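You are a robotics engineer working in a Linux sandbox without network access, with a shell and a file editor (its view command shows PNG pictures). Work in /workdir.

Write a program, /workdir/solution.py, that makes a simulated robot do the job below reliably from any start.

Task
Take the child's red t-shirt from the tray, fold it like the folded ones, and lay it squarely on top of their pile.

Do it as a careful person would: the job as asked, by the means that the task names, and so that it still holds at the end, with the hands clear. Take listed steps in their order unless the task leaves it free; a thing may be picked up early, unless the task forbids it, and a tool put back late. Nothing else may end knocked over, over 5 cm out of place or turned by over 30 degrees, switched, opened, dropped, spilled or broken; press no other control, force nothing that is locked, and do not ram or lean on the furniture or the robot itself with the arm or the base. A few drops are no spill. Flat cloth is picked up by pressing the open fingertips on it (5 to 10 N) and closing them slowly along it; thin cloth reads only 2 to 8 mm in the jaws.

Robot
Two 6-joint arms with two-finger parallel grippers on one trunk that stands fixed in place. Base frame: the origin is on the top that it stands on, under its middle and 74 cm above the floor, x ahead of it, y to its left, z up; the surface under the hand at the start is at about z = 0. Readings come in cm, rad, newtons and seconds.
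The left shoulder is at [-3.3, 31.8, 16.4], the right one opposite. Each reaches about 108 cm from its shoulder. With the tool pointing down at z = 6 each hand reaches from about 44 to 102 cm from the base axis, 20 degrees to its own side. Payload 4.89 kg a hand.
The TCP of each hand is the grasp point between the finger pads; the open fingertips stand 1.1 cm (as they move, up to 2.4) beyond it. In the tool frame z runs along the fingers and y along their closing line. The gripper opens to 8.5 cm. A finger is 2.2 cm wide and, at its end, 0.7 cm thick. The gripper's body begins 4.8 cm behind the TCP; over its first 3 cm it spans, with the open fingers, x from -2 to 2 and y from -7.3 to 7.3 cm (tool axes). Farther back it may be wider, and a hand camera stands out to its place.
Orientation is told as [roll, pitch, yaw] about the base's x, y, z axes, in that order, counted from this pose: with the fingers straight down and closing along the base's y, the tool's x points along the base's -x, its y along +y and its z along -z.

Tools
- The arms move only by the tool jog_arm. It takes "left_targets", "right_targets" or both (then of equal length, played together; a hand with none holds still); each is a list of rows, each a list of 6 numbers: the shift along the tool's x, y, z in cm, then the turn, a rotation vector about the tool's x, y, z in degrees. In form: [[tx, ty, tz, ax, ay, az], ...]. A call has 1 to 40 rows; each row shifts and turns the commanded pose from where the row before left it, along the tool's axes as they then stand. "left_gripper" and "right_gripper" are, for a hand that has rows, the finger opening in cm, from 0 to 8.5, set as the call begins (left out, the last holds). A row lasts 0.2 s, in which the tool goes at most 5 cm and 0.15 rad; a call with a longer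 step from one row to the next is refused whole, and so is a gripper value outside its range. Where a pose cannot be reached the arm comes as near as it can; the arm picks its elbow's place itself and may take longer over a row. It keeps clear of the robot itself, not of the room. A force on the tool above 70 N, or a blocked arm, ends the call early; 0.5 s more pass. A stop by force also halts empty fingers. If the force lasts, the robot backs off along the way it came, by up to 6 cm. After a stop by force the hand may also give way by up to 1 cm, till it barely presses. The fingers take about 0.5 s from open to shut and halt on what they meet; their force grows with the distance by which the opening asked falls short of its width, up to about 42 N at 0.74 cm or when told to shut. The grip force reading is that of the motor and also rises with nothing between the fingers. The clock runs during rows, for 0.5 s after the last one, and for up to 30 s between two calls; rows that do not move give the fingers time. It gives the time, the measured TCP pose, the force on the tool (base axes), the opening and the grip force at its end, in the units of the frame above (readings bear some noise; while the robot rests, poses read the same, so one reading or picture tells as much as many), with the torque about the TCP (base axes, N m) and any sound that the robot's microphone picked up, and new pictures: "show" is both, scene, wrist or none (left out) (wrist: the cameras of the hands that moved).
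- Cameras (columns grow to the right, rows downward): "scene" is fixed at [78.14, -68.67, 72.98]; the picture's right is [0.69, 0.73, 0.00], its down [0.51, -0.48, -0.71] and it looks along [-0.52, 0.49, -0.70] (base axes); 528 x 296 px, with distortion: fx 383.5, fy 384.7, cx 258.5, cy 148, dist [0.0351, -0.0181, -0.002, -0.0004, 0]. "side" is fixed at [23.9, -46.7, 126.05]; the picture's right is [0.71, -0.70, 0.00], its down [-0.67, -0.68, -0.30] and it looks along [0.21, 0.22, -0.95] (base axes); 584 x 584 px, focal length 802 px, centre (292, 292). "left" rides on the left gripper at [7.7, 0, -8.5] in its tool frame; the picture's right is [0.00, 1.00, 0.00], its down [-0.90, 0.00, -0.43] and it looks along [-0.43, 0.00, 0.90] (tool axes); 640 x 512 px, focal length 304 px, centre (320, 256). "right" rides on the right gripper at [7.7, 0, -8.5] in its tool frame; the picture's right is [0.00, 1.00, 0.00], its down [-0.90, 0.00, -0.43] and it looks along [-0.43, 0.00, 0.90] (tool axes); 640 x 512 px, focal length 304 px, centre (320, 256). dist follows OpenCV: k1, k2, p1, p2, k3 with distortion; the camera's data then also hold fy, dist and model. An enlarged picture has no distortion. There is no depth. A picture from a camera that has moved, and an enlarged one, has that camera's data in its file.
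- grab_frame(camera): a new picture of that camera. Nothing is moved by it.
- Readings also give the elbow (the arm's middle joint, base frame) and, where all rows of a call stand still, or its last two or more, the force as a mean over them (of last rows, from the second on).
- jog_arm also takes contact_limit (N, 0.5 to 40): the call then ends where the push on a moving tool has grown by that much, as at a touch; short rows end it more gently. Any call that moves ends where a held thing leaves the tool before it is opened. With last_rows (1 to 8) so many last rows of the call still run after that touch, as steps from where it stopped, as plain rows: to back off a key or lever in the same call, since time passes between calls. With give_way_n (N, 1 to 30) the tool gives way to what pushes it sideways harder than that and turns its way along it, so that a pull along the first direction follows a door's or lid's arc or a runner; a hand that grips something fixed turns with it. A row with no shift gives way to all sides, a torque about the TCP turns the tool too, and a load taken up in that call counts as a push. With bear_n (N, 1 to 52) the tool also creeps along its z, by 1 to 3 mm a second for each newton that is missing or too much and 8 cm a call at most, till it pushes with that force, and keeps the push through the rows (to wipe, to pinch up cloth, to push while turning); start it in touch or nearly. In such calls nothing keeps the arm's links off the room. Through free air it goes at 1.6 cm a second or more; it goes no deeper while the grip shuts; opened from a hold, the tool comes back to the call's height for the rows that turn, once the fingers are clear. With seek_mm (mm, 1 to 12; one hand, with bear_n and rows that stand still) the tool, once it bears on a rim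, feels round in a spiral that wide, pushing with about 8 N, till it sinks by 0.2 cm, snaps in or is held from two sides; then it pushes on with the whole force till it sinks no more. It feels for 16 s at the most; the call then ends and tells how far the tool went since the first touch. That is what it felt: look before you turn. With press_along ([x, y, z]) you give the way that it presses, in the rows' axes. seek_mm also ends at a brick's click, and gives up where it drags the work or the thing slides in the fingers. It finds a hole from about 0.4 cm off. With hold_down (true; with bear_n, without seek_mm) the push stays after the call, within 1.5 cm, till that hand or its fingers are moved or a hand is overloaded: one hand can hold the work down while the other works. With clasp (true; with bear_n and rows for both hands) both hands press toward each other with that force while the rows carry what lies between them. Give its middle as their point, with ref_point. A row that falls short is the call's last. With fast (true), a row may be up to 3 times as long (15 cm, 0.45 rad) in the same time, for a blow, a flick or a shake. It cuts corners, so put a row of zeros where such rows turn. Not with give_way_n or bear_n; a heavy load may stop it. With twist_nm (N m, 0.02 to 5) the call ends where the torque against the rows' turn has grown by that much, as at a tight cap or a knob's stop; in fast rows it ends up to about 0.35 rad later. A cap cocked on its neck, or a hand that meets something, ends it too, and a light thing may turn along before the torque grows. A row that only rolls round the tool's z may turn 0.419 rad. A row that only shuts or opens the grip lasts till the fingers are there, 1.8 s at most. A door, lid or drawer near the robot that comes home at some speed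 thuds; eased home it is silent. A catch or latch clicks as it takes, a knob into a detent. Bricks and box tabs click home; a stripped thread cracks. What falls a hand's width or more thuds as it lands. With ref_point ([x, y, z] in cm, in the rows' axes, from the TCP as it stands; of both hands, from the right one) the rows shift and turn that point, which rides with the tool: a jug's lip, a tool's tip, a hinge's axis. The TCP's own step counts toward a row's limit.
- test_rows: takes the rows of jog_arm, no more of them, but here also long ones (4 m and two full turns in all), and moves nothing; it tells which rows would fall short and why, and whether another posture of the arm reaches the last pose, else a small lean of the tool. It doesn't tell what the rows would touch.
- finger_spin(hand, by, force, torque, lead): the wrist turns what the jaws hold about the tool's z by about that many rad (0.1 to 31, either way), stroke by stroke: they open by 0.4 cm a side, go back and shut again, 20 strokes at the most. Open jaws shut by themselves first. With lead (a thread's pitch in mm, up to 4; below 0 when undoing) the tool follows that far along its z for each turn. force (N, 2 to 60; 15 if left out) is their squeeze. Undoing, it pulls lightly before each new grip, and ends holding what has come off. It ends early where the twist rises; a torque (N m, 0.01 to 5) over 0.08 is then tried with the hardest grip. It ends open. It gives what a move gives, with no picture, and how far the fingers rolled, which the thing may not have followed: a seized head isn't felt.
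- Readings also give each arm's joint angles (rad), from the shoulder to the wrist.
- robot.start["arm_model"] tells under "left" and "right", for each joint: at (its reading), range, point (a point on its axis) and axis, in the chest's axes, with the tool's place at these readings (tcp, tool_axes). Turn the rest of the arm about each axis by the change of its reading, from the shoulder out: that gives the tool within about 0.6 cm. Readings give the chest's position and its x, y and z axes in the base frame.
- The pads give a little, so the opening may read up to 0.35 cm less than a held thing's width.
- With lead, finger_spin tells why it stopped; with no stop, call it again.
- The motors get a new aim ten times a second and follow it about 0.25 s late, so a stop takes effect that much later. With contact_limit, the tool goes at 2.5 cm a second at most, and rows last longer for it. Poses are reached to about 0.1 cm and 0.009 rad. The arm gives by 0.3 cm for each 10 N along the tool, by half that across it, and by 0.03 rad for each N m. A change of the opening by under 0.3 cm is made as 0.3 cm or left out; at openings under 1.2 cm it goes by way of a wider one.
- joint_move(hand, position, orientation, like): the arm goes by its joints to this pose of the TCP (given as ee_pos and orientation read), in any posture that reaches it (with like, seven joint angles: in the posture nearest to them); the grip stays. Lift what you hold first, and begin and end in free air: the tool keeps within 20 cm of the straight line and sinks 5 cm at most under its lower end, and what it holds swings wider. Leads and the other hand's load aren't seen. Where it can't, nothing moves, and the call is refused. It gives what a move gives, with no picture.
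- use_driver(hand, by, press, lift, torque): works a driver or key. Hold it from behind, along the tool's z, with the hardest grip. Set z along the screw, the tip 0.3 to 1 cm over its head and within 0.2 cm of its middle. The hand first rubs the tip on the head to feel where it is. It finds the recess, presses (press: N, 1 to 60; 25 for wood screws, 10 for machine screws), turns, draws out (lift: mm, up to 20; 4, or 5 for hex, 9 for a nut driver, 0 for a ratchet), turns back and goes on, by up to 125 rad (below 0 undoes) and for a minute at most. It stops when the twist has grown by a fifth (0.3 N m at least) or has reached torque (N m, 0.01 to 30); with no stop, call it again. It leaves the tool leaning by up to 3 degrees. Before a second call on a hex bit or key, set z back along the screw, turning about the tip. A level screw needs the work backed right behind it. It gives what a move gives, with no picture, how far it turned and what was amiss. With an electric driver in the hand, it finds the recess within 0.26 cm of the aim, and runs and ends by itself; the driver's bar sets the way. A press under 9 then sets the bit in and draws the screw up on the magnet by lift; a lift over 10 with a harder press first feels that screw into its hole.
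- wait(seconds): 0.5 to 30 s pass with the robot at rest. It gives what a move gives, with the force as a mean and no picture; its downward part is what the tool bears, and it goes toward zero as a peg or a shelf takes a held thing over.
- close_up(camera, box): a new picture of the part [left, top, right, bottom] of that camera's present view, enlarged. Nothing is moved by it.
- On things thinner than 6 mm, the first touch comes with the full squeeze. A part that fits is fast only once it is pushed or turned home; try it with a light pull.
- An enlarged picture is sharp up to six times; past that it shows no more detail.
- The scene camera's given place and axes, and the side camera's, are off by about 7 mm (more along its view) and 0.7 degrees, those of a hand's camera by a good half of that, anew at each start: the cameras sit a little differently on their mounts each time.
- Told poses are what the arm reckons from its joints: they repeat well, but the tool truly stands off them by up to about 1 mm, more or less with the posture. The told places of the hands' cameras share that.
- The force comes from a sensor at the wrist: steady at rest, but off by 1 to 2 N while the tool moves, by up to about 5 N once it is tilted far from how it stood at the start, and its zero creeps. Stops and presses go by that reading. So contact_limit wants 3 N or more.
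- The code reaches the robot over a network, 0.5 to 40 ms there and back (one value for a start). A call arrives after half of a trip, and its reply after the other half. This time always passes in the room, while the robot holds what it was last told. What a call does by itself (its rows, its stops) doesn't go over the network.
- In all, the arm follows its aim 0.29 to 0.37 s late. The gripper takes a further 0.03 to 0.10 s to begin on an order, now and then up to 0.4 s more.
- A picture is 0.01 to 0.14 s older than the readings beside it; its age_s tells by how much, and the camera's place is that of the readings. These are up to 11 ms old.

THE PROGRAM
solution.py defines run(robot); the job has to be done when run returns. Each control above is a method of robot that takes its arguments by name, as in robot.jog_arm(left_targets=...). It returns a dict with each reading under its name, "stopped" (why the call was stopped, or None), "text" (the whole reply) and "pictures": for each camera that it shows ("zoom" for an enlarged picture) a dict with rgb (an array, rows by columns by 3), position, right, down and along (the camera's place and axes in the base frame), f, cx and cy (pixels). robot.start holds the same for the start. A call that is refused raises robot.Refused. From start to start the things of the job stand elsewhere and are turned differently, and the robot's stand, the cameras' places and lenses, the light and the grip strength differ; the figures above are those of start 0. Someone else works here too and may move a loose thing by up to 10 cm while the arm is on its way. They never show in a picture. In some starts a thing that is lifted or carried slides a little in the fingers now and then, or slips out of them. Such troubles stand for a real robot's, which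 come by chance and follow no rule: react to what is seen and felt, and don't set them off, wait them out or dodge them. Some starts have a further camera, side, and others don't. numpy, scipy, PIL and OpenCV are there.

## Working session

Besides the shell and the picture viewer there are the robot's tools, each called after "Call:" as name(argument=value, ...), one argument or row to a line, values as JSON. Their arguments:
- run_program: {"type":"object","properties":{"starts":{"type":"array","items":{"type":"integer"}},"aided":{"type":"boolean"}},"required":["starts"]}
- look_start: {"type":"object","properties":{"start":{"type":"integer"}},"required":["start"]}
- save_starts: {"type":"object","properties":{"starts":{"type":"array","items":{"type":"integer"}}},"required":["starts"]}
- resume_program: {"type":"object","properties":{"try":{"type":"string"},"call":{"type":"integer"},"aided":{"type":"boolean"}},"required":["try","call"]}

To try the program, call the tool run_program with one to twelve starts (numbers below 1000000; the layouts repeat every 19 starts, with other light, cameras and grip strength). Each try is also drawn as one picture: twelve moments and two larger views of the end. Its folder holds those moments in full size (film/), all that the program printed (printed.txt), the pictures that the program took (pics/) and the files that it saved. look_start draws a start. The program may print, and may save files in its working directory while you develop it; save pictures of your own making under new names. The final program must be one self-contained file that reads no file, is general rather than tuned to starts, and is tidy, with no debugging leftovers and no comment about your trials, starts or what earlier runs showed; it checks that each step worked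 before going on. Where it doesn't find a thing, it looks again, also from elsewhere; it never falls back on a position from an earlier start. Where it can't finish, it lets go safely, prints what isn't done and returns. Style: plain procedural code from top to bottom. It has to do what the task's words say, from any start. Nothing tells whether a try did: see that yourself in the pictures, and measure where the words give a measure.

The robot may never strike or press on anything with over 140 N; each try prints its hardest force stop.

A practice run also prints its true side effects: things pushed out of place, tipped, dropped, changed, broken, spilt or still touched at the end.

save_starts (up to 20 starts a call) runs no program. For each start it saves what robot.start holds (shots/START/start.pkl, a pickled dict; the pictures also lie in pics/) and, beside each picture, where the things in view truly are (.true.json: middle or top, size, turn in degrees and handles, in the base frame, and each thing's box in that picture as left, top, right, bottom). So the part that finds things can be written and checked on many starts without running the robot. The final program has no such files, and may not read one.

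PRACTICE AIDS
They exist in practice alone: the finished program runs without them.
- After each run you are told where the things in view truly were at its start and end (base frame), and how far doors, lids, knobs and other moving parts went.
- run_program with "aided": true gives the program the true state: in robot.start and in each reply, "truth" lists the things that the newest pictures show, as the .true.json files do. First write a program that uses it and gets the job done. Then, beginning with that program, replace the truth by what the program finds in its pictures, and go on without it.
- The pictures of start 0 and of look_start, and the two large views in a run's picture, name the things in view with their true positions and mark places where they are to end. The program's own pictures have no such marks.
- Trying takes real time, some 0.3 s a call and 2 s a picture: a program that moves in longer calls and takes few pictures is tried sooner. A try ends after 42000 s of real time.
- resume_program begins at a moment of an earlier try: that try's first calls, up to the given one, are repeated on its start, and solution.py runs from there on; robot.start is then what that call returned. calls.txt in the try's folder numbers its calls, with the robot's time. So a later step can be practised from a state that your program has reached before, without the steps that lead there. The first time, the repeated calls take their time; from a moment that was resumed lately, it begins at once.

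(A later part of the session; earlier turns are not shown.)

```bash
cd /workdir; cat dev/p5_steps.py
```

```text
# ---------------------------------------------------------------- letting go, and getting over a setback

def opening(hand):
    return world["reading"][hand + "_opening"]


def holding(hands):
    return all(opening(hand) > 0.05 for hand in hands)


def haul(paths, step):
    """Move hands that hold cloth, and note their trail. An arm that is held up at one place goes on to the next."""
    for tries_left in (3, 2, 1, 0):
        try:
            follow(paths, step)
        except Setback:
            if world["reading"]["stopped"] or not tries_left:
                raise
        finally:
            offsets = sum(length(np.array([tcp for tcp, _ in path]) - pose(hand)[0]) for hand, path in paths.items())
            done = offsets.argmin() + 1
            for hand, path in paths.items():
                world["trail"].setdefault(hand, []).extend(path[:done])
        paths = {hand: path[done:] for hand, path in paths.items()}
        if not any(paths.values()):
            break
    if not holding(paths):
        raise Setback("the cloth slipped from the fingers")


def let_go(hands, grip):
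    """Open the jaws this far and draw the hands back from the cloth, aside where they need the room."""
    stay(hands, 1, grip)
    drifts, goals, ways = raised(square(0, 6, 2.0).reshape(-1, 2), 0), {}, {}
    for hand in HANDS:
        tcp, axes = pose(hand)
        goals[hand] = tcp + (drifts + (3 * UP - 8 * axes[:, 2]) * (tcp[2] < 25) if hand in hands else np.zeros((1, 3)))
        ways[hand] = joints_for(hand, tcp + np.linspace(0.25, 1, 4)[:, None, None] * (goals[hand] - tcp), axes)
    left, right = np.broadcast_arrays(ways["left"][:, :, None], ways["right"][:, None])
    costs = (crowding(clearance("left", left, right)) + crowding(clearance("right", right, left))).sum(0)
    costs += 0.5 * np.add.outer(*(length(drifts[:len(goals[hand])]) ** 2 for hand in HANDS))
    best = dict(zip(HANDS, np.unravel_index(costs.argmin(), costs.shape)))
    world.update(trail={}, keep_off=KEEP_OFF)
    follow({hand: [(goals[hand][best[hand]], pose(hand)[1])] for hand in hands}, 3)


def put_back():
    """Take whatever the hands hold back the way that it came, and let go of it there."""
    if any(holding([hand]) for hand in world["trail"]):
        with contextlib.suppress(Setback, world["robot"].Refused):
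            haul({hand: [(tcp + UP, axes) for tcp, axes in path[::-1]] for hand, path in world["trail"].items()}, 3)
    with contextlib.suppress(Setback, world["robot"].Refused):
        let_go(HANDS, 4)


@contextlib.contextmanager
def second_chance():
    """After a setback within this, the job goes on with empty hands. An arm that was held up keeps wider in its next try."""
    try:
        yield
    except (Setback, world["robot"].Refused) as setback:
        world["setbacks"] += 1
        if world["setbacks"] > MOST_SETBACKS:
            raise
        print(f"Trying again, because {setback}.")
        put_back()
        world["keep_off"] += 0.7 * ("did not get" in str(setback))


# ---------------------------------------------------------------- seeing where things are

def look(places, avoid=()):
    """Take a picture of these places, but not from those to avoid."""
    while True:
        with second_chance():
            hand, goals = viewpoint(places, avoid)
            travel(goals)
            return take_picture(hand)


def survey():
    """Look round for the table, first ahead and then behind. Gives the places of the shirt and the pile."""
    views = [look(disc(np.array([42, -32]), 34))]
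    for middle in np.array([(42, 32), (-36, 36), (-30, -10), (-36, -45), (70, 0)]):
        views.append(look(disc(middle, 34)))
        world["table"] = find_table(views)
        red, yellow = find_patch(views, "red", 2), find_patch(views, "yellow", PILE_HEIGHT)
        if yellow is None and "pile" in world:
            yellow = world["pile"]["middle"]
        if red is not None and yellow is not None and (len(views) > 3 or min(red[0], yellow[0]) > 10):
            return red, yellow
    raise Setback("the shirt or the pile is not to be found")


def see_pile(seed):
    """Note where the pile is now."""
    eyes = []
    for _ in range(3):
        view = look(disc(seed, 20), eyes)
        pile = find_pile(view)
        print("   pile", pile and (pile["middle"].round(1), pile["size"], round(np.degrees(heading(pile["along"])), 1)))  # DEV
        if pile and np.abs(pile["size"] - FOLDED).max() < 2:
            world["pile"] = pile
            return
        eyes.append(view["eye"])
        seed = find_patch([view], "yellow", PILE_HEIGHT)
        seed = survey()[1] if seed is None else seed
    raise Setback("the pile is not to be seen as a whole")


def see_board(guesses):
    """Note where the board is now, and with it the pile. It should lie about one of these frames."""
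    eyes = []
    for likely in guesses * 2:
        view = look(disc(likely["middle"], 21), eyes)
        fit, board = max((find_board(view, guess) for guess in guesses), key=lambda found: found[0])
        if fit > 0.42:
            world.update(board=board, pile=dict(board, size=world["pile"]["size"]))
            return
        eyes.append(view["eye"])
    raise Setback("the pile's board is not to be seen")


def see_shirt(places, z=0.5):
    """The shirt, which should lie about these places. It is looked at from elsewhere till all of it shows."""
    eyes, best = [], None
    for _ in range(5):
        view = look(places, eyes)
        shirt = find_shirt(view, z)
        if shirt is None:
            places = disc(survey()[0], 25)
            continue
        if best is None or shirt["clear"].mean() > best["clear"].mean():
            best = dict(shirt, view=view)
        if best["clear"].mean() > 0.98 - 0.05 * len(eyes):
            return best
        eyes.append(view["eye"])
        places = surroundings(shirt, 4)
    raise Setback("the shirt is not to be seen as a whole")


def surroundings(shirt, margin):
    """Some places round the shirt, and its middle."""
    ring = [extreme(shirt["outline"], out) + margin * out for out in direction(np.arange(20) * np.pi / 10)]
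    return np.array(ring + [shirt["cells"].mean(0)])


def unmoved(hand, shirt, place):
    """Whether the hand's camera shows the shirt's outline round this place as it was."""
    now = find_shirt(take_picture(hand), shirt["z"])
    near = now and now["outline"][now["clear"] & (length(now["outline"] - place) < 12)]
    if near is None or len(near) < 20:
        return False
    print("   hover", hand, len(near), np.percentile(cKDTree(shirt["outline"]).query(near)[0], [25, 50, 75]).round(1))  # DEV
    return np.median(cKDTree(shirt["outline"]).query(near)[0]) < 1.3


# ---------------------------------------------------------------- handling cloth

def clear_grip(grip, inward, most):
    """The grip, moved inward by so much at most, so that the fingers keep off the tray's rim, the board and the table's edge."""
    places = grip + np.arange(0, most + 0.1, 0.5)[:, None] * unit(inward)
    room = np.maximum(free_depth(places), depth_in_tray(places) - 1.5)
    return places[np.minimum(room, 3).argmax()]


def pinch(ways, shirt, grip):
    """Bring the hands down at the start of their ways and pinch up the cloth.

    If the shirt seems to have moved meanwhile, it has to be looked at anew; that look is then trusted.
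    """
    travel({hand: ways[hand][0] if hand in ways else PARKED for hand in HANDS})
    moved_away = not any(unmoved(hand, shirt, tool_pose(hand, way[PINCH])[0][:2]) for hand, way in ways.items())
    world["doubt"] = moved_away and not world["doubt"]
    if world["doubt"]:
        raise Setback("the shirt is not where it was")
    follow(poses(ways, slice(1, PINCH)), 4.2, grip)
    for hand, path in poses(ways, slice(PINCH, PINCH + 1)).items():
        follow({hand: path}, contact_limit=5)
    stay(ways, 2, bear_n=6)
    stay(ways, 1, 0, bear_n=6)
    print("   pinch", [(hand, opening(hand), np.round(pose(hand)[0], 1).tolist(), round(np.degrees(np.arccos(min(1, -pose(hand)[1][2, 2]))))) for hand in ways])  # DEV
    if not holding(ways):
        raise Setback("the pinch missed the cloth")
    world["trail"] = {hand: [pose(hand)] for hand in ways}


def haul_apart(ways, step):
    """Haul the shirt with both hands, which part by degrees and no farther than the cloth between them lets them."""
    (left, left_axes), (right, right_axes) = (tool_pose(hand, ways[hand][PINCH + 1:]) for hand in HANDS)
    apart = left - right + FINGERTIP * (left_axes - right_axes)[..., 2]
    allowed, first = length(apart[0]), 0
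    while first < len(apart):
        pull = np.subtract(world["reading"]["right_force"], world["reading"]["left_force"]) / 2
        taut = first > 0 and dot(pull, unit(apart[first - 1])) > 9
        print("   apart", round(allowed, 1), dot(pull, unit(apart[first - 1])).round(1))  # DEV
        allowed += -2.5 if taut else 3.5
        wider = np.flatnonzero(length(apart[first:]) > allowed)
        part = slice(first, len(apart) if taut or not wider.size else first + wider[0] + 1)
        excess = unit(apart) * np.clip(length(apart) - allowed, 0, None)[:, None] / 2
        haul({"left": list(zip(left - excess, left_axes))[part],
              "right": list(zip(right + excess, right_axes))[part]}, step)
        first = part.stop


# ---------------------------------------------------------------- spreading and folding

def make_pass(shirt, kind, grips, side):
    """Take the shirt up by two places and lay it down in a stroke. Gives it anew, and the site if it got there."""
    span = max(length(grips[0] - grips[1]) + 1, BODY[1] - 5) if kind == "hem" else STROKES[kind]["span"]
    laid = False
    with second_chance():
        ways, site = plan_pass(kind, grips, span, side)
        print("pass", kind, side, grips.round(1).tolist(), site["kind"], site["side"] * site["order"], site["middle"], round(np.degrees(heading(site["along"]))), "area", shirt["area"])  # DEV
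        pinch(ways, shirt, 4)
        haul_apart(ways, 4.6)
        laid = True
        let_go(HANDS, 3)
    if laid:
        covered = np.array(STROKES[site["kind"]]["body"] + STROKES[site["kind"]]["sleeves"] + [(0, span / 2 + 2)])
        return see_shirt(from_frame(site, np.r_[covered, covered * (1, -1)])), site
    shirt = see_shirt(surroundings(shirt, 6), shirt["z"])
    if depth_in_tray(shirt["cells"].mean(0)) > 0:
        world["tray"] = find_tray(shirt["view"], shirt["cells"].mean(0)) or world["tray"]
    return shirt, None


def spread_shirt(shirt):
    """Lay the shirt flat on its face. Gives the shirt and the frame of its body.

    Hanging by its sleeves shakes it out and settles which face is up; a stroke by the hem then smooths it.
    As long as no hem shows, one pair of corners after another is tried. After a failure the grips go
    farther in, and after several to other places.
    """
    last, side, hem_passes, guesses, failures = {"kind": None}, 1, 0, 0, 0
    for _ in range(24):
        body = find_body(shirt) if last["kind"] in ("hem", None) else None
        flat = body and lies_flat(shirt, body, 0.5 * max(hem_passes - 1, 0))
        if flat and not shows_front(shirt, body):
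            return shirt, centred(shirt, body)
        hem = find_hem(shirt)
        if failures >= 3:
            kind, side, grips = "sleeves", 0, np.array([tip_of(shirt, sign * direction(failures)) for sign in (1, -1)])
        elif flat or body and hem_passes >= 3:
            outline = to_frame(body, shirt["outline"])
            kind, side = "sleeves", -1 if flat else 1
            grips = from_frame(body, [side_grip(outline, -1, "sleeve"), side_grip(outline, 1, "sleeve")])
        elif last["kind"] == "relay":
            kind, grips = "sleeves", far_ends(shirt, last["side"] * leftward(last["along"]))
        elif hem is not None and hem_passes < 3:
            kind, side, grips = "hem", 1, corners_toward(shirt, hem)
        elif last["kind"] and guesses < 2:
            grips = corners_toward(shirt, leftward(last["along"]) if guesses else -last["along"])
            kind, side, guesses = "hem" if length(grips[0] - grips[1]) < BODY[1] else "sleeves", 1, guesses + 1
        else:
            kind, side, guesses = "sleeves", 1, 0
            grips = np.array(sorted(far_ends(shirt), key=lambda end: length(end - SHOULDER["left"][:2])))
        middle, area = shirt["cells"].mean(0), shirt["area"]
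        if failures or depth_in_tray(middle) < 5:
            grips = np.array([clear_grip(grip + 1.5 * (failures > 1) * unit(middle - grip), middle - grip, 5) for grip in grips])
        shirt, site = make_pass(shirt, kind, grips, side)
        failures = 0 if site else failures + 1
        if site:
            last, hem_passes = site, hem_passes + 1 if kind == "hem" and hem is not None else 0
        elif shirt["area"] < 0.8 * area:
            last, hem_passes = {"kind": None}, 0
    raise Setback("the shirt would not lie flat")


def fold(shirt, along, grip, goal, end_height, allowance=0, half=0):
    """Pinch the shirt at the grip, or with both hands this far to its sides, and lay that place on the goal.

    Where that is too awkward, the shirt, whose hem lies this way, is only pulled to a better place.
    A thick pinch has used up cloth, so the way is shortened by the allowance for each cm in the jaws.
    """
    cost, ways = plan_fold(grip, goal, end_height, half)
    print("fold", grip.round(1), goal.round(1), ways and list(ways), round(cost, 1))  # DEV
    ways = plan_pull(shirt, along, cost, lambda shift: plan_fold(grip + shift, goal + shift, end_height, half)[0]) or ways
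    if ways is None:
        raise Setback("the hands have no way for the next fold")
    before, after = (4, 2.5) if len(ways) == 1 else (4.5, 4)
    pinch(ways, shirt, before)
    paths = poses(ways, slice(PINCH + 1, None))
    for hand, path in paths.items():
        extra = raised(allowance * (0.28 - min(opening(hand), 0.5)) * unit(goal - grip), 0)
        paths[hand] = [(tcp + share * extra, axes) for (tcp, axes), share in zip(path, np.linspace(0, 1, len(path)))]
    haul(paths, 3)
    let_go(ways, after)


def fold_sides(shirt, body):
    """Fold each side in, its sleeve first, to the width of the pile. Gives the shirt and the frame of its body.

    The second side makes up for half of what the first one is off. The shoulders widen again in the carry.
    """
    half = world["pile"]["size"][1] / 2
    flat = to_frame(body, shirt["outline"])
    for side, part in itertools.product((1, -1), ("sleeve", "hem")):
        v, u = to_frame(body, shirt["outline"]).T
        near, wanted = (v > 30, half - 0.75) if part == "hem" else (v < 18, half - 1.25)
        lack = np.clip(wanted - np.percentile(u[near & (u > half / 2)], 60), -2, 1) if side < 0 else 0
        crease = wanted + 0.6 + lack / 2
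        v, u = side_grip(flat, side, part)
        goal = v - 1.5 * (part == "hem"), 2 * side * crease - u
        for attempt in range(5):
            outline, middle = to_frame(body, shirt["outline"]), shirt["cells"].mean(0)
            end, target = from_frame(body, [side_grip(outline, side, part), goal])
            grip = clear_grip(end, target - end, 1.5 + attempt)
            with second_chance():
                fold(shirt, body["along"], grip, target + end - grip, *((1.2, 0) if part == "hem" else (1.8, 13)))
            shirt = see_shirt(surroundings(shirt, 2))
            body = dict(body, middle=body["middle"] + shirt["cells"].mean(0) - middle)
            body = track(body, outline[side * outline[:, 1] < 3], shirt["outline"])
            v, u = to_frame(body, shirt["outline"]).T
            print("   sides", side, part, round(crease, 1), widths(body, shirt))  # DEV
            if (side * u[v > 30 if part == "hem" else v < 18]).max() < half + 2.2:
                break
        else:
            raise OutOfShape(f"a {part} would not stay folded in")
    return shirt, body


def neat_box(shirt, along, slack):
    """The box of the folded shirt, which has to be square and, but for the slack, of the size of those on the pile."""
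    box = bundle_box(shirt, along)
    frames = [frame((0, 0), direction(heading(box["along"]) + turn)) for turn in np.linspace(-0.1, 0.1, 9)]
    size = min((np.ptp(to_frame(each, shirt["outline"]), axis=0) for each in frames), key=np.prod)
    print("   neat?", size.round(1), round(shirt["area"] / size.prod(), 3))  # DEV
    if np.abs(size - world["pile"]["size"]).max() > TOLERANCE + slack or shirt["area"] < 0.8 * size.prod():
        raise OutOfShape("the folded shirt is not shaped like the others")
    return box


def fold_collar_over(shirt, along):
    """Take both shoulders of the shirt, whose hem lies this way, over to the hem. Gives the shirt and its box."""
    for _ in range(4):
        strip = turned(shirt_box(shirt), along)
        v, u = to_frame(strip, shirt["outline"]).T
        top = u[v < v.min() + 5]
        middle, half = (top.min() + top.max()) / 2, np.ptp(top) / 2 - 1.5
        if half < FOLDED[1] / 4:
            raise OutOfShape("the shoulders do not lie flat")
        grip = max(v[np.abs(u - middle - side * half) < 0.6].min() for side in (1, -1)) + 1.2
        crease = v.min() + world["pile"]["size"][0] - 0.3
        with second_chance():
            fold(shirt, along, *from_frame(strip, [(grip, middle), (2 * crease - grip, 0)]), 2.4, half=half)
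        shirt = see_shirt(surroundings(shirt, 2), 1.2)
        if np.ptp(shirt["outline"] @ along) < FOLDED[0] + 8:
            return shirt, neat_box(shirt, -along, 0)
    raise OutOfShape("the collar would not stay folded over")


# ---------------------------------------------------------------- onto the pile

def drag(ways):
    """Press the shut fingers on the board and, if they have met it, take them along their way."""
    (hand, path), = poses(ways).items()
    travel({hand: ways[hand][0], OTHER[hand]: PARKED})
    follow({hand: path[1:PINCH]}, 4, 0)
    (tcp, axes), stroke = path[PINCH], path[PINCH + 1:]
    press = {"bear_n": BOARD_PRESS, "press_along": (-axes[2]).tolist()}
    follow({hand: [(tcp - 0.6 * UP, axes)]}, contact_limit=4)
    stay([hand], 2, **press)
    rise = pose(hand)[0][2] - tcp[2]
    print("   press", hand, (pose(hand)[0] - tcp).round(2), world["reading"][hand + "_force"])  # DEV
    if abs(rise) < 0.5:
        follow({hand: [(tcp + rise * UP, axes) for tcp, axes in stroke]}, 2, **press)
        print("   slid", (pose(hand)[0] - stroke[-1][0]).round(2), world["reading"][hand + "_force"])  # DEV
    let_go([hand], 0)


def slide_board(goal, bundle=None):
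    """Drag the pile's board toward the goal, stroke by stroke, keeping it off the bundle."""
    misses = []
    for _ in range(12):
        board = world["board"]
        print("   slide", (goal["middle"] - board["middle"]).round(1), np.degrees(angle_between(board, goal)).round(1))  # DEV
        stroke = misfit(board, goal) > 2.2 and plan_drag(board, goal, bundle, misses)
        if not stroke:
            return
        ways, frames, place = stroke
        with second_chance():
            drag(ways)
        see_board([frames[-1], frames[len(frames) // 2], board])
        print("      expected", frames[-1]["middle"].round(1), np.degrees(heading(frames[-1]["along"])).round(1))  # DEV
        if misfit(world["board"], board) < 0.3 * misfit(frames[-1], board):
            misses.append(place)


def put_on_pile(shirt, box):
    """Take the bundle up by the corners of its fold and lay it on the pile, till its edges match the pile's."""
    for _ in range(4):
        pile = world["pile"]
        cost, ways = plan_carry(box, pile)
        if ways is None:
            raise Setback("the hands have no way to the pile")
        print("carry", round(cost, 1), box["size"].round(1))  # DEV
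        with second_chance():
            pinch(ways, shirt, 5)
            haul(poses(ways, slice(PINCH + 1, None)), 2.5)
            box, world["trail"] = pile, {}
            follow({hand: [(pose(hand)[0] + raised(2 * pile["along"], 0), pose(hand)[1])] for hand in HANDS}, 1.2, grip=5)
            let_go(HANDS, 5)
        shirt = see_shirt(disc(box["middle"], 20), 1.2 + ground(box["middle"]))
        if box is pile and find_patch([shirt["view"]], "yellow", PILE_HEIGHT) is not None:
            see_board([pile])
        print("   result", widths(world["pile"], shirt))  # DEV
        box, local = neat_box(shirt, box["along"], 0.3), to_frame(world["pile"], shirt["outline"])
        if np.abs([-local.min(0), local.max(0)] - pile["size"] / 2).max() < TOLERANCE:
            return
    raise Setback("it would not stay square with the others")


def deliver(shirt, box):
    """Get the bundle onto the pile. If the pile's board has to come out for that, it goes back in any case."""
    see_pile(world["pile"]["middle"])
    goal = plan_delivery(box, world["pile"])[1]
    if goal is world["pile"]:
        put_on_pile(shirt, box)
        return
    see_board([world["pile"]])
    home = world["board"]
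    try:
        slide_board(goal, box)
        see_pile(world["board"]["middle"])
        put_on_pile(shirt, box)
    finally:
        if world["trail"]:
            put_back()
        slide_board(home)
    if misfit(world["board"], home) > 4.5:
        raise Setback("the pile's board would not slide back to its place")


# ---------------------------------------------------------------- the job

def fold_and_stack(shirt):
    """Do the job's steps in turn, and from the beginning again if the shirt gets out of shape."""
    for tries_left in (2, 1, 0):
        try:
            world["undone"] = "spreading the shirt, folding it and laying it on the pile"
            shirt, body = spread_shirt(shirt)
            world["undone"] = "folding the shirt and laying it on the pile"
            shirt, body = fold_sides(shirt, body)
            shirt, box = fold_collar_over(shirt, body["along"])
            world["undone"] = "laying the shirt neatly on the pile"
            deliver(shirt, box)
            return
        except OutOfShape as setback:
            if not tries_left:
                raise
            print(f"Starting over, because {setback}.")
            red = survey()[0]
            shirt = see_shirt(disc(red, 25), 1.0 + ground(red))


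def run(robot):
    dev_start(robot)  # DEV
    world.clear()
    world.update(robot=robot, reading=robot.start, offsets=dict.fromkeys(HANDS, np.zeros(3)), keep_off=KEEP_OFF,
                 setbacks=0, doubt=False, trail={}, sites={}, undone="the whole job")
    world["reach"] = {hand: map_reach(hand) for hand in HANDS}
    try:
        for hand in HANDS:
            with second_chance():
                calibrate(hand)
        red, yellow = survey()
        see_pile(yellow)
        shirt = see_shirt(disc(red, 20), 1.0)
        world["tray"] = find_tray(shirt["view"], shirt["cells"].mean(0))
        fold_and_stack(shirt)
    except (Setback, robot.Refused, ValueError, IndexError) as setback:
        import traceback; print(traceback.format_exc())  # DEV
        put_back()
        print(f"Not done: {world['undone']}, because {setback}.")
```

```bash
cd /workdir; cat dev/p1_arms.py
```

```text
"""Take the red t-shirt from its tray, fold it and lay it on the pile of folded ones.

Both hands shake the shirt out by its sleeves and lay it flat on its face by its hem. One hand folds
the sides in; both fold the collar over to the hem, and carry the bundle to the pile by its fold.
Where they cannot both reach the pile, its board is slid out for that and back again. All places
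come from the hands' cameras. Lengths are in cm; angles are in rad unless they are called degrees.
"""
import contextlib
import functools
import itertools

import cv2
import numpy as np
from scipy import ndimage
from scipy.spatial import cKDTree
from scipy.spatial.transform import Rotation

HANDS = ("left", "right")
OTHER = {"left": "right", "right": "left"}
UP = np.array([0.0, 0.0, 1.0])

# The robot: two mirrored six-joint arms and the camera mast between them.
MIRROR = {"left": -1, "right": 1}
SHOULDER = {"left": np.array([6.0, 42.0, 16.4]), "right": np.array([6.0, -42.0, 16.4])}
BASE_LINE = 3.0
UPPER_ARM, FOREARM, WRIST_OFFSET, WRIST, TOOL = 42.5, 39.2, 13.35, 10.0, 24.2
JOINT_LOW = np.array([-2.967, -1.658, 0.035, -1.152, 0.3, -3.054])
JOINT_HIGH = np.array([2.967, 1.955, 2.862, 4.765, 2.84, 3.054])
MAST = (np.array([[0.3, 0.0, 8.0], [0.0, 0.0, 0.0]]), np.array([[-17.0, 0.0, 82.0], [0.0, 0.0, 5.0]]),
        np.array([1.8, 5.4]))
LINK_RADII = np.array([7.6, 6.0, 5.0, 6.1, 4.3, 4.6, 4.1, 4.0, 1.9, 2.5, 1.4])
KEEP_OFF = 2.6
TOOL_DOWN = np.diag([-1.0, 1.0, -1.0])
FINGERTIP, FINGER_WIDTH = 2.4, 2.2
CAMERA_PLACE = np.array([7.7, 0.0, -8.5])
CAMERA_AXES = np.array([[0.0, 1.0, 0.0], [-0.903, 0.0, -0.429], [-0.429, 0.0, 0.903]])
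FOCAL, PICTURE_MIDDLE = 303.8, np.array([320.0, 256.0])
WIDE_OPEN = 8.5
TUCKED = np.array([0.0, -0.62, 2.0, 1.38, np.pi / 2, 0.0])
PARKED = np.array([-1.9, -0.3, 1.85, 1.55, np.pi / 2, 0.0])

# The things: the heights of the tray's rim and of the pile, the board under the pile and where and how hard it
# is pressed, the hue from which on cloth counts as red, and about how long and wide a shirt is, flat and folded.
TRAY_RIM, PILE_HEIGHT = 3.0, 5.0
BOARD, BOARD_HEIGHT, BOARD_INSET, BOARD_PRESS = np.array([28.0, 24.0]), 0.8, 0.9, 15
RIM = np.array([place for place in itertools.product(np.linspace(-0.5, 0.5, 9), repeat=2) if 0.5 in np.abs(place)])
RED = 0.22
BODY, FOLDED, TOLERANCE = np.array([44.0, 32.0]), np.array([23.0, 18.5]), 2.5

# Planning: the step between tool orientations, the grid of the reach maps and the heights of a pinch.
NOTCH = np.radians(15)
REACH_HALF, REACH_CELL, REACH_LEVELS = 102, 3.0, np.linspace(0.5, 45.5, 4)
APPROACH = (16.0, 12.0, 8.0, 4.0, 0.4)
PINCH = len(APPROACH) - 1
SLIDE_COST, DEAD_END, MOST_SETBACKS = 35, 440, 12

# The way of the fingertips that lay the hanging bundle on the pile (along, height).
LAY = np.array([(-23, 31), (-23, 27), (-21, 23.5), (-16.5, 21), (-12.5, 19), (-9, 16.3), (-5.6, 13), (-2.5, 9.5), (0, 6.5)])
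CARRY_INSET, CARRY_LEAD = 1.5, 3.2

# The ways of laying the shirt down with two hands, in a frame at the end of the stroke: the corners of the
# stroke (along, height), one side of the outlines that the body and the sleeves come to lie on, and the
# places that both hands, or one of them, must be able to pinch afterwards.
STROKES = {
    "sleeves": {"way": [(-30, 42), (-30, 31.5)], "span": 42, "choices": 24, "both": [(-24.5, 14)], "either": [],
                "body": [(1, 0), (1, 16), (-28, 16), (-28, 0)], "sleeves": [(0, 22), (-5, 20)]},
    "hem": {"way": [(-44.5, 44), (-37.5, 38)], "span": 29, "choices": 24,
            "both": [(-39.5, 7), (-1, 7)], "either": [(-4, 13.5), (-28, 18.5), (-15, 0)],
            "body": [(1.5, 0), (1.5, 16), (-38, 16), (-43, 6), (-43, 0)], "sleeves": [(-25, 20), (-28, 21), (-32, 20.5)]},
    "relay": {"way": [(-12, 42), (-12, 31.5)], "span": 42, "choices": 40, "both": [(0, -21)], "either": [],
              "body": [(3, 0), (3, 16), (-14, 16), (-14, 0)], "sleeves": []},
}

# What is known at the moment: the robot, its last readings and what it has seen.
world = {}


class Setback(Exception):
    """A step did not work out."""


class OutOfShape(Setback):
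    """The shirt has to be spread out and folded anew."""


# ---------------------------------------------------------------- geometry

def unit(vector):
    return vector / np.linalg.norm(vector, axis=-1, keepdims=True)


def length(vector):
    return np.linalg.norm(vector, axis=-1)


def dot(a, b):
    return np.einsum("...i,...i->...", a, b)


def wrap(angle):
    return (angle + np.pi) % (2 * np.pi) - np.pi


def heading(vector):
    return np.arctan2(vector[..., 1], vector[..., 0])


def direction(angle):
    return np.stack([np.cos(angle), np.sin(angle)], -1)


def leftward(vector):
    return np.stack([-vector[..., 1], vector[..., 0]], -1)


def raised(xy, z):
    xy = np.asarray(xy, float)
    return np.concatenate([xy, np.broadcast_to(np.asarray(z, float)[..., None], xy.shape[:-1] + (1,))], -1)


def subdivide(rows, counts):
    """The rows, with the step to each next one cut into so many equal parts."""
    parts = [np.linspace(a, b, int(n) + 1)[1:] for a, b, n in zip(rows, rows[1:], counts)]
    return np.concatenate([np.asarray(rows)[:1]] + parts)


def pick(capsules, index):
    starts, ends, radii = capsules
    return starts[..., index, :], ends[..., index, :], radii[index]


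def gap(first, second):
    """The least distance between two sets of capsules (starts, ends, radii)."""
    u, v = (first[1] - first[0])[..., :, None, :], (second[1] - second[0])[..., None, :, :]
    w = first[0][..., :, None, :] - second[0][..., None, :, :]
    uu, vv, uv, uw, vw = dot(u, u), dot(v, v), dot(u, v), dot(u, w), dot(v, w)
    s = np.clip((uv * vw - vv * uw) / np.maximum(uu * vv - uv * uv, 1e-9), 0, 1)
    t = np.clip((uv * s + vw) / vv, 0, 1)
    s = np.clip((uv * t - uw) / uu, 0, 1)
    squared = dot(w, w) + s * (s * uu + 2 * uw) + t * (t * vv - 2 * vw) - 2 * s * t * uv
    return (np.sqrt(np.maximum(squared, 0)) - first[2][:, None] - second[2]).min((-1, -2))


# ---------------------------------------------------------------- the arms

def arm_plane(hand, pan):
    """The level directions along the arm and toward the side on which its wrist is set off."""
    out = raised(direction(MIRROR[hand] * pan), 0)
    return out, MIRROR[hand] * np.cross(UP, out)


def skeleton(hand, q):
    """The elbow, the wrist's points, the TCP, the tool's axes and the arm's side at joint angles q."""
    out, side = arm_plane(hand, q[..., 0])
    lift, bend, pitch, swing, spin = (q[..., i, None] for i in range(1, 6))
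    elbow = SHOULDER[hand] + UPPER_ARM * (np.sin(lift) * out + np.cos(lift) * UP)
    wrist = elbow + FOREARM * (np.sin(lift + bend) * out + np.cos(lift + bend) * UP)
    droop = lift + bend - pitch
    link = np.cos(droop) * out - np.sin(droop) * UP
    z = np.cos(swing) * side - np.sin(swing) * (np.cos(droop) * UP + np.sin(droop) * out)
    x = -np.cos(spin) * link - MIRROR[hand] * np.sin(spin) * np.cross(z, link)
    knee = wrist + WRIST_OFFSET * side
    root = knee + WRIST * link
    return elbow, wrist, knee, root, root + TOOL * z, np.stack([x, np.cross(z, x), z], -1), side


def tool_pose(hand, q):
    return skeleton(hand, q)[4:6]


def joints_for(hand, tcp, axes):
    """The joint angles for a pose of the tool; NaN where it is out of reach."""
    x, z = axes[..., 0], axes[..., 2]
    root = tcp - TOOL * z - SHOULDER[hand]
    with np.errstate(invalid="ignore", divide="ignore"):
        pan = wrap(MIRROR[hand] * heading(root) - np.arcsin(WRIST_OFFSET / length(root[..., :2])))
        out, side = arm_plane(hand, pan)
        droop = np.arctan2(-dot(z, out), -z[..., 2])
        link = np.cos(droop)[..., None] * out - np.sin(droop)[..., None] * UP
        reach, rise = dot(root - WRIST * link, out), (root - WRIST * link)[..., 2]
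        bend = np.arccos((reach ** 2 + rise ** 2 - UPPER_ARM ** 2 - FOREARM ** 2) / (2 * UPPER_ARM * FOREARM))
        lift = np.arctan2(reach, rise) - np.arctan2(FOREARM * np.sin(bend), UPPER_ARM + FOREARM * np.cos(bend))
        spin = MIRROR[hand] * np.arctan2(-dot(np.cross(z, link), x), -dot(link, x))
        pitch = wrap(lift + bend - droop - 1.8) + 1.8
        return np.stack([pan, lift, bend, pitch, np.arccos(dot(z, side)), spin], -1)


def links(hand, q):
    """The arm as capsules: foot, shoulder, upper arm, elbow, forearm, wrist (3), camera, knuckles, tips."""
    elbow, wrist, knee, root, tcp, axes, side = skeleton(hand, q)
    x, y, z = np.moveaxis(axes, -1, 0)
    shoulder = np.broadcast_to(SHOULDER[hand], tcp.shape)
    ends = [(shoulder * [1, 1, 0], shoulder + UP), (shoulder, shoulder + 14.1 * side),
            (shoulder + 13.9 * side, elbow + 13.9 * side), (elbow + 15.7 * side, elbow - side),
            (elbow + 0.7 * side, wrist + 0.7 * side), (wrist - 1.6 * side, knee),
            (knee + 0.24 * (knee - root), root), (root - 2.1 * z, tcp - 9 * z),
            (tcp - 12 * z + 4 * x, tcp - 10.5 * z + 8.2 * x),
            (tcp - 6 * z - 5 * y, tcp - 6 * z + 5 * y), (tcp - 4.2 * y, tcp + 4.2 * y)]
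    return np.stack([a for a, _ in ends], -2), np.stack([b for _, b in ends], -2), LINK_RADII


def clearance(hand, q, other_q=None):
    """How far the arm is from its limits, the table, the robot's body and the other arm."""
    arm = links(hand, q)
    moving, wrist = pick(arm, slice(2, None)), pick(arm, slice(5, None))
    lowest = np.minimum(arm[0], arm[1])[..., 2] - LINK_RADII
    room = [gap(wrist, pick(arm, slice(0, 3))) - world["keep_off"], gap(moving, MAST) - world["keep_off"],
            lowest[..., 2:9].min(-1) - 5.5, lowest[..., 9] - 1,
            40 * (np.minimum(q - JOINT_LOW, JOINT_HIGH - q).min(-1) - 0.02), 20 * (q[..., 2] - 0.22)]
    if other_q is not None:
        room.append(gap(moving, links(OTHER[hand], other_q)) - world["keep_off"])
    return np.nan_to_num(np.min(room, 0), nan=-99)


def crowding(room):
    """What it costs to have so little clearance."""
    return 0.5 * np.clip(3 - room, 0, None) ** 2 + 100 * (room < 0)


def leaning(closing, side, ahead, twist):
    """Tool axes for jaws that close along a heading, leant across and along that line, then twisted."""
    angles = np.stack(np.broadcast_arrays(side, ahead, closing + twist - np.pi / 2), -1)
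    turn = Rotation.from_euler("yxz", angles.reshape(-1, 3)).as_matrix()
    return turn.reshape(angles.shape[:-1] + (3, 3)) @ TOOL_DOWN


def pose(hand):
    reading = world["reading"]
    turn = Rotation.from_euler("xyz", reading[hand + "_orientation"]).as_matrix()
    return np.array(reading[hand + "_ee_pos"], float), turn @ TOOL_DOWN


def joints(hand):
    return np.delete(world["reading"][hand + "_joint angles"], 2)


def jog(rows, grip=None, **options):
    """One call of jog_arm with rows for each hand that is named."""
    for hand, targets in rows.items():
        options[hand + "_targets"] = np.asarray(targets, float).tolist()
        if grip is not None:
            options[hand + "_gripper"] = float(grip)
    world["reading"] = world["robot"].jog_arm(**options)
    return world["reading"]["stopped"]


def stay(hands, rows, grip=None, **options):
    return jog({hand: np.zeros((rows, 6)) for hand in hands}, grip, **options)


def follow(paths, step=4.5, grip=None, **options):
    """Move the hands together through their lists of poses."""
    paths = {hand: [pose(hand)] + list(path) for hand, path in paths.items()}
    rows = {hand: [] for hand in paths}
    for leg in range(len(next(iter(paths.values()))) - 1):
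        moves = {}
        for hand, path in paths.items():
            (start, axes), (end, end_axes) = path[leg:leg + 2]
            moves[hand] = end - start, axes, Rotation.from_matrix(axes.T @ end_axes).as_rotvec()
        count = int(max(max(length(shift) / step, length(turn) / 0.145) for shift, _, turn in moves.values())) + 1
        for (hand, (shift, axes, turn)), k in itertools.product(moves.items(), range(count)):
            axes = axes @ Rotation.from_rotvec(turn * k / count).as_matrix()
            rows[hand].append(np.r_[axes.T @ shift, np.degrees(turn)] / count)
    for first in range(0, len(next(iter(rows.values()))), 40):
        stopped = jog({hand: part[first:first + 40] for hand, part in rows.items()}, grip, **options)
        if stopped or "out of reach" in world["reading"]["text"]:
            break
    for hand, path in paths.items():
        if length(pose(hand)[0] - path[-1][0]) > 1.5 and not (stopped and "contact_limit" in options):
            raise Setback(f"the {hand} hand did not get where it was to go ({stopped or 'out of reach'})")


def poses(ways, part=slice(None)):
    """The lists of poses for this part of the hands' ways, which are given in joint angles."""
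    return {hand: list(zip(*tool_pose(hand, way[part]))) for hand, way in ways.items()}


def free_route(hand, start, goal, other):
    """Joint angles along a clear way past the other arm, direct or by way of the tucked arm; else None."""
    if np.abs(goal - start).max() < 0.01:
        return np.array([start])
    floor = min(tool_pose(hand, np.array([start, goal]))[0][:, 2].min() - 1.5, 20)
    needed = min(clearance(hand, start, other) - 0.2, max(clearance(hand, goal, other), 0) - 0.2, 1.5)
    if clearance(hand, goal, other) < needed:
        return None
    tucked = np.array([TUCKED + q * [1, 0, 0, 0, 0, 1] for q in (start, goal)])
    shares, best = np.linspace(0, 1, 6), None
    ways = [[start, start + a * (tucked[0] - start), goal + b * (tucked[1] - goal), goal]
            for a, b in itertools.product(shares, shares)]
    random = np.random.default_rng(0)
    detours = [[start, *(tucked + random.uniform(0, 0.9, (2, 1)) ** 2 * ([start, goal] - tucked) + shift), goal]
               for shift in random.normal(size=(200, 2, 6)) * [0.4, 0.15, 0.2, 0.3, 0.3, 0.4]]
    for batch in (ways, detours):
        for way in map(np.array, batch):
            steps = np.abs(np.diff(way, axis=0)).max(1)
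            if best is None or steps.sum() < best[0]:
                route = subdivide(way, np.ceil(steps / 0.05))
                if clearance(hand, route, other).min() >= needed and tool_pose(hand, route)[0][:, 2].min() >= floor:
                    best = steps.sum(), route
        if best:
            return best[1]
    return None


def even_rows(hand, route):
    """The route thinned out to poses that are one full row apart."""
    fine = subdivide(route, np.full(len(route) - 1, 4))
    tcp, axes = tool_pose(hand, fine)
    turns = Rotation.from_matrix(np.swapaxes(axes[:-1], 1, 2) @ axes[1:]).magnitude()
    effort = np.r_[0, np.cumsum(np.maximum(length(np.diff(tcp, axis=0)) / 4.3, turns / 0.138) + 1e-6)]
    marks = np.linspace(0, effort[-1], int(effort[-1]) + 2)[1:]
    return np.stack([np.interp(marks, effort, angle) for angle in fine.T], -1)


def travel(goals):
    """Take both empty hands to their joint angles, one by one. One arm may first have to wait aside."""
    now = {hand: joints(hand) for hand in HANDS}
    asides = [goals] + [dict.fromkeys(HANDS, TUCKED + [pan, 0, 0, 0, 0, 0]) for pan in (-1.9, -1.0, -2.6, 0.0)]
    for aside, (first, second) in itertools.product(asides, itertools.permutations(HANDS)):
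        legs = [(first, now[first], aside[first], now[second]), (second, now[second], goals[second], aside[first]),
                (first, aside[first], goals[first], goals[second])]
        routes = list(itertools.takewhile(lambda route: route is not None, itertools.starmap(free_route, legs)))
        if len(routes) == len(legs):
            for (hand, *_), route in zip(legs, routes):
                if len(route) > 1:
                    follow(poses({hand: even_rows(hand, route)}), grip=WIDE_OPEN)
            return
    raise Setback("the arms have no clear way")
```

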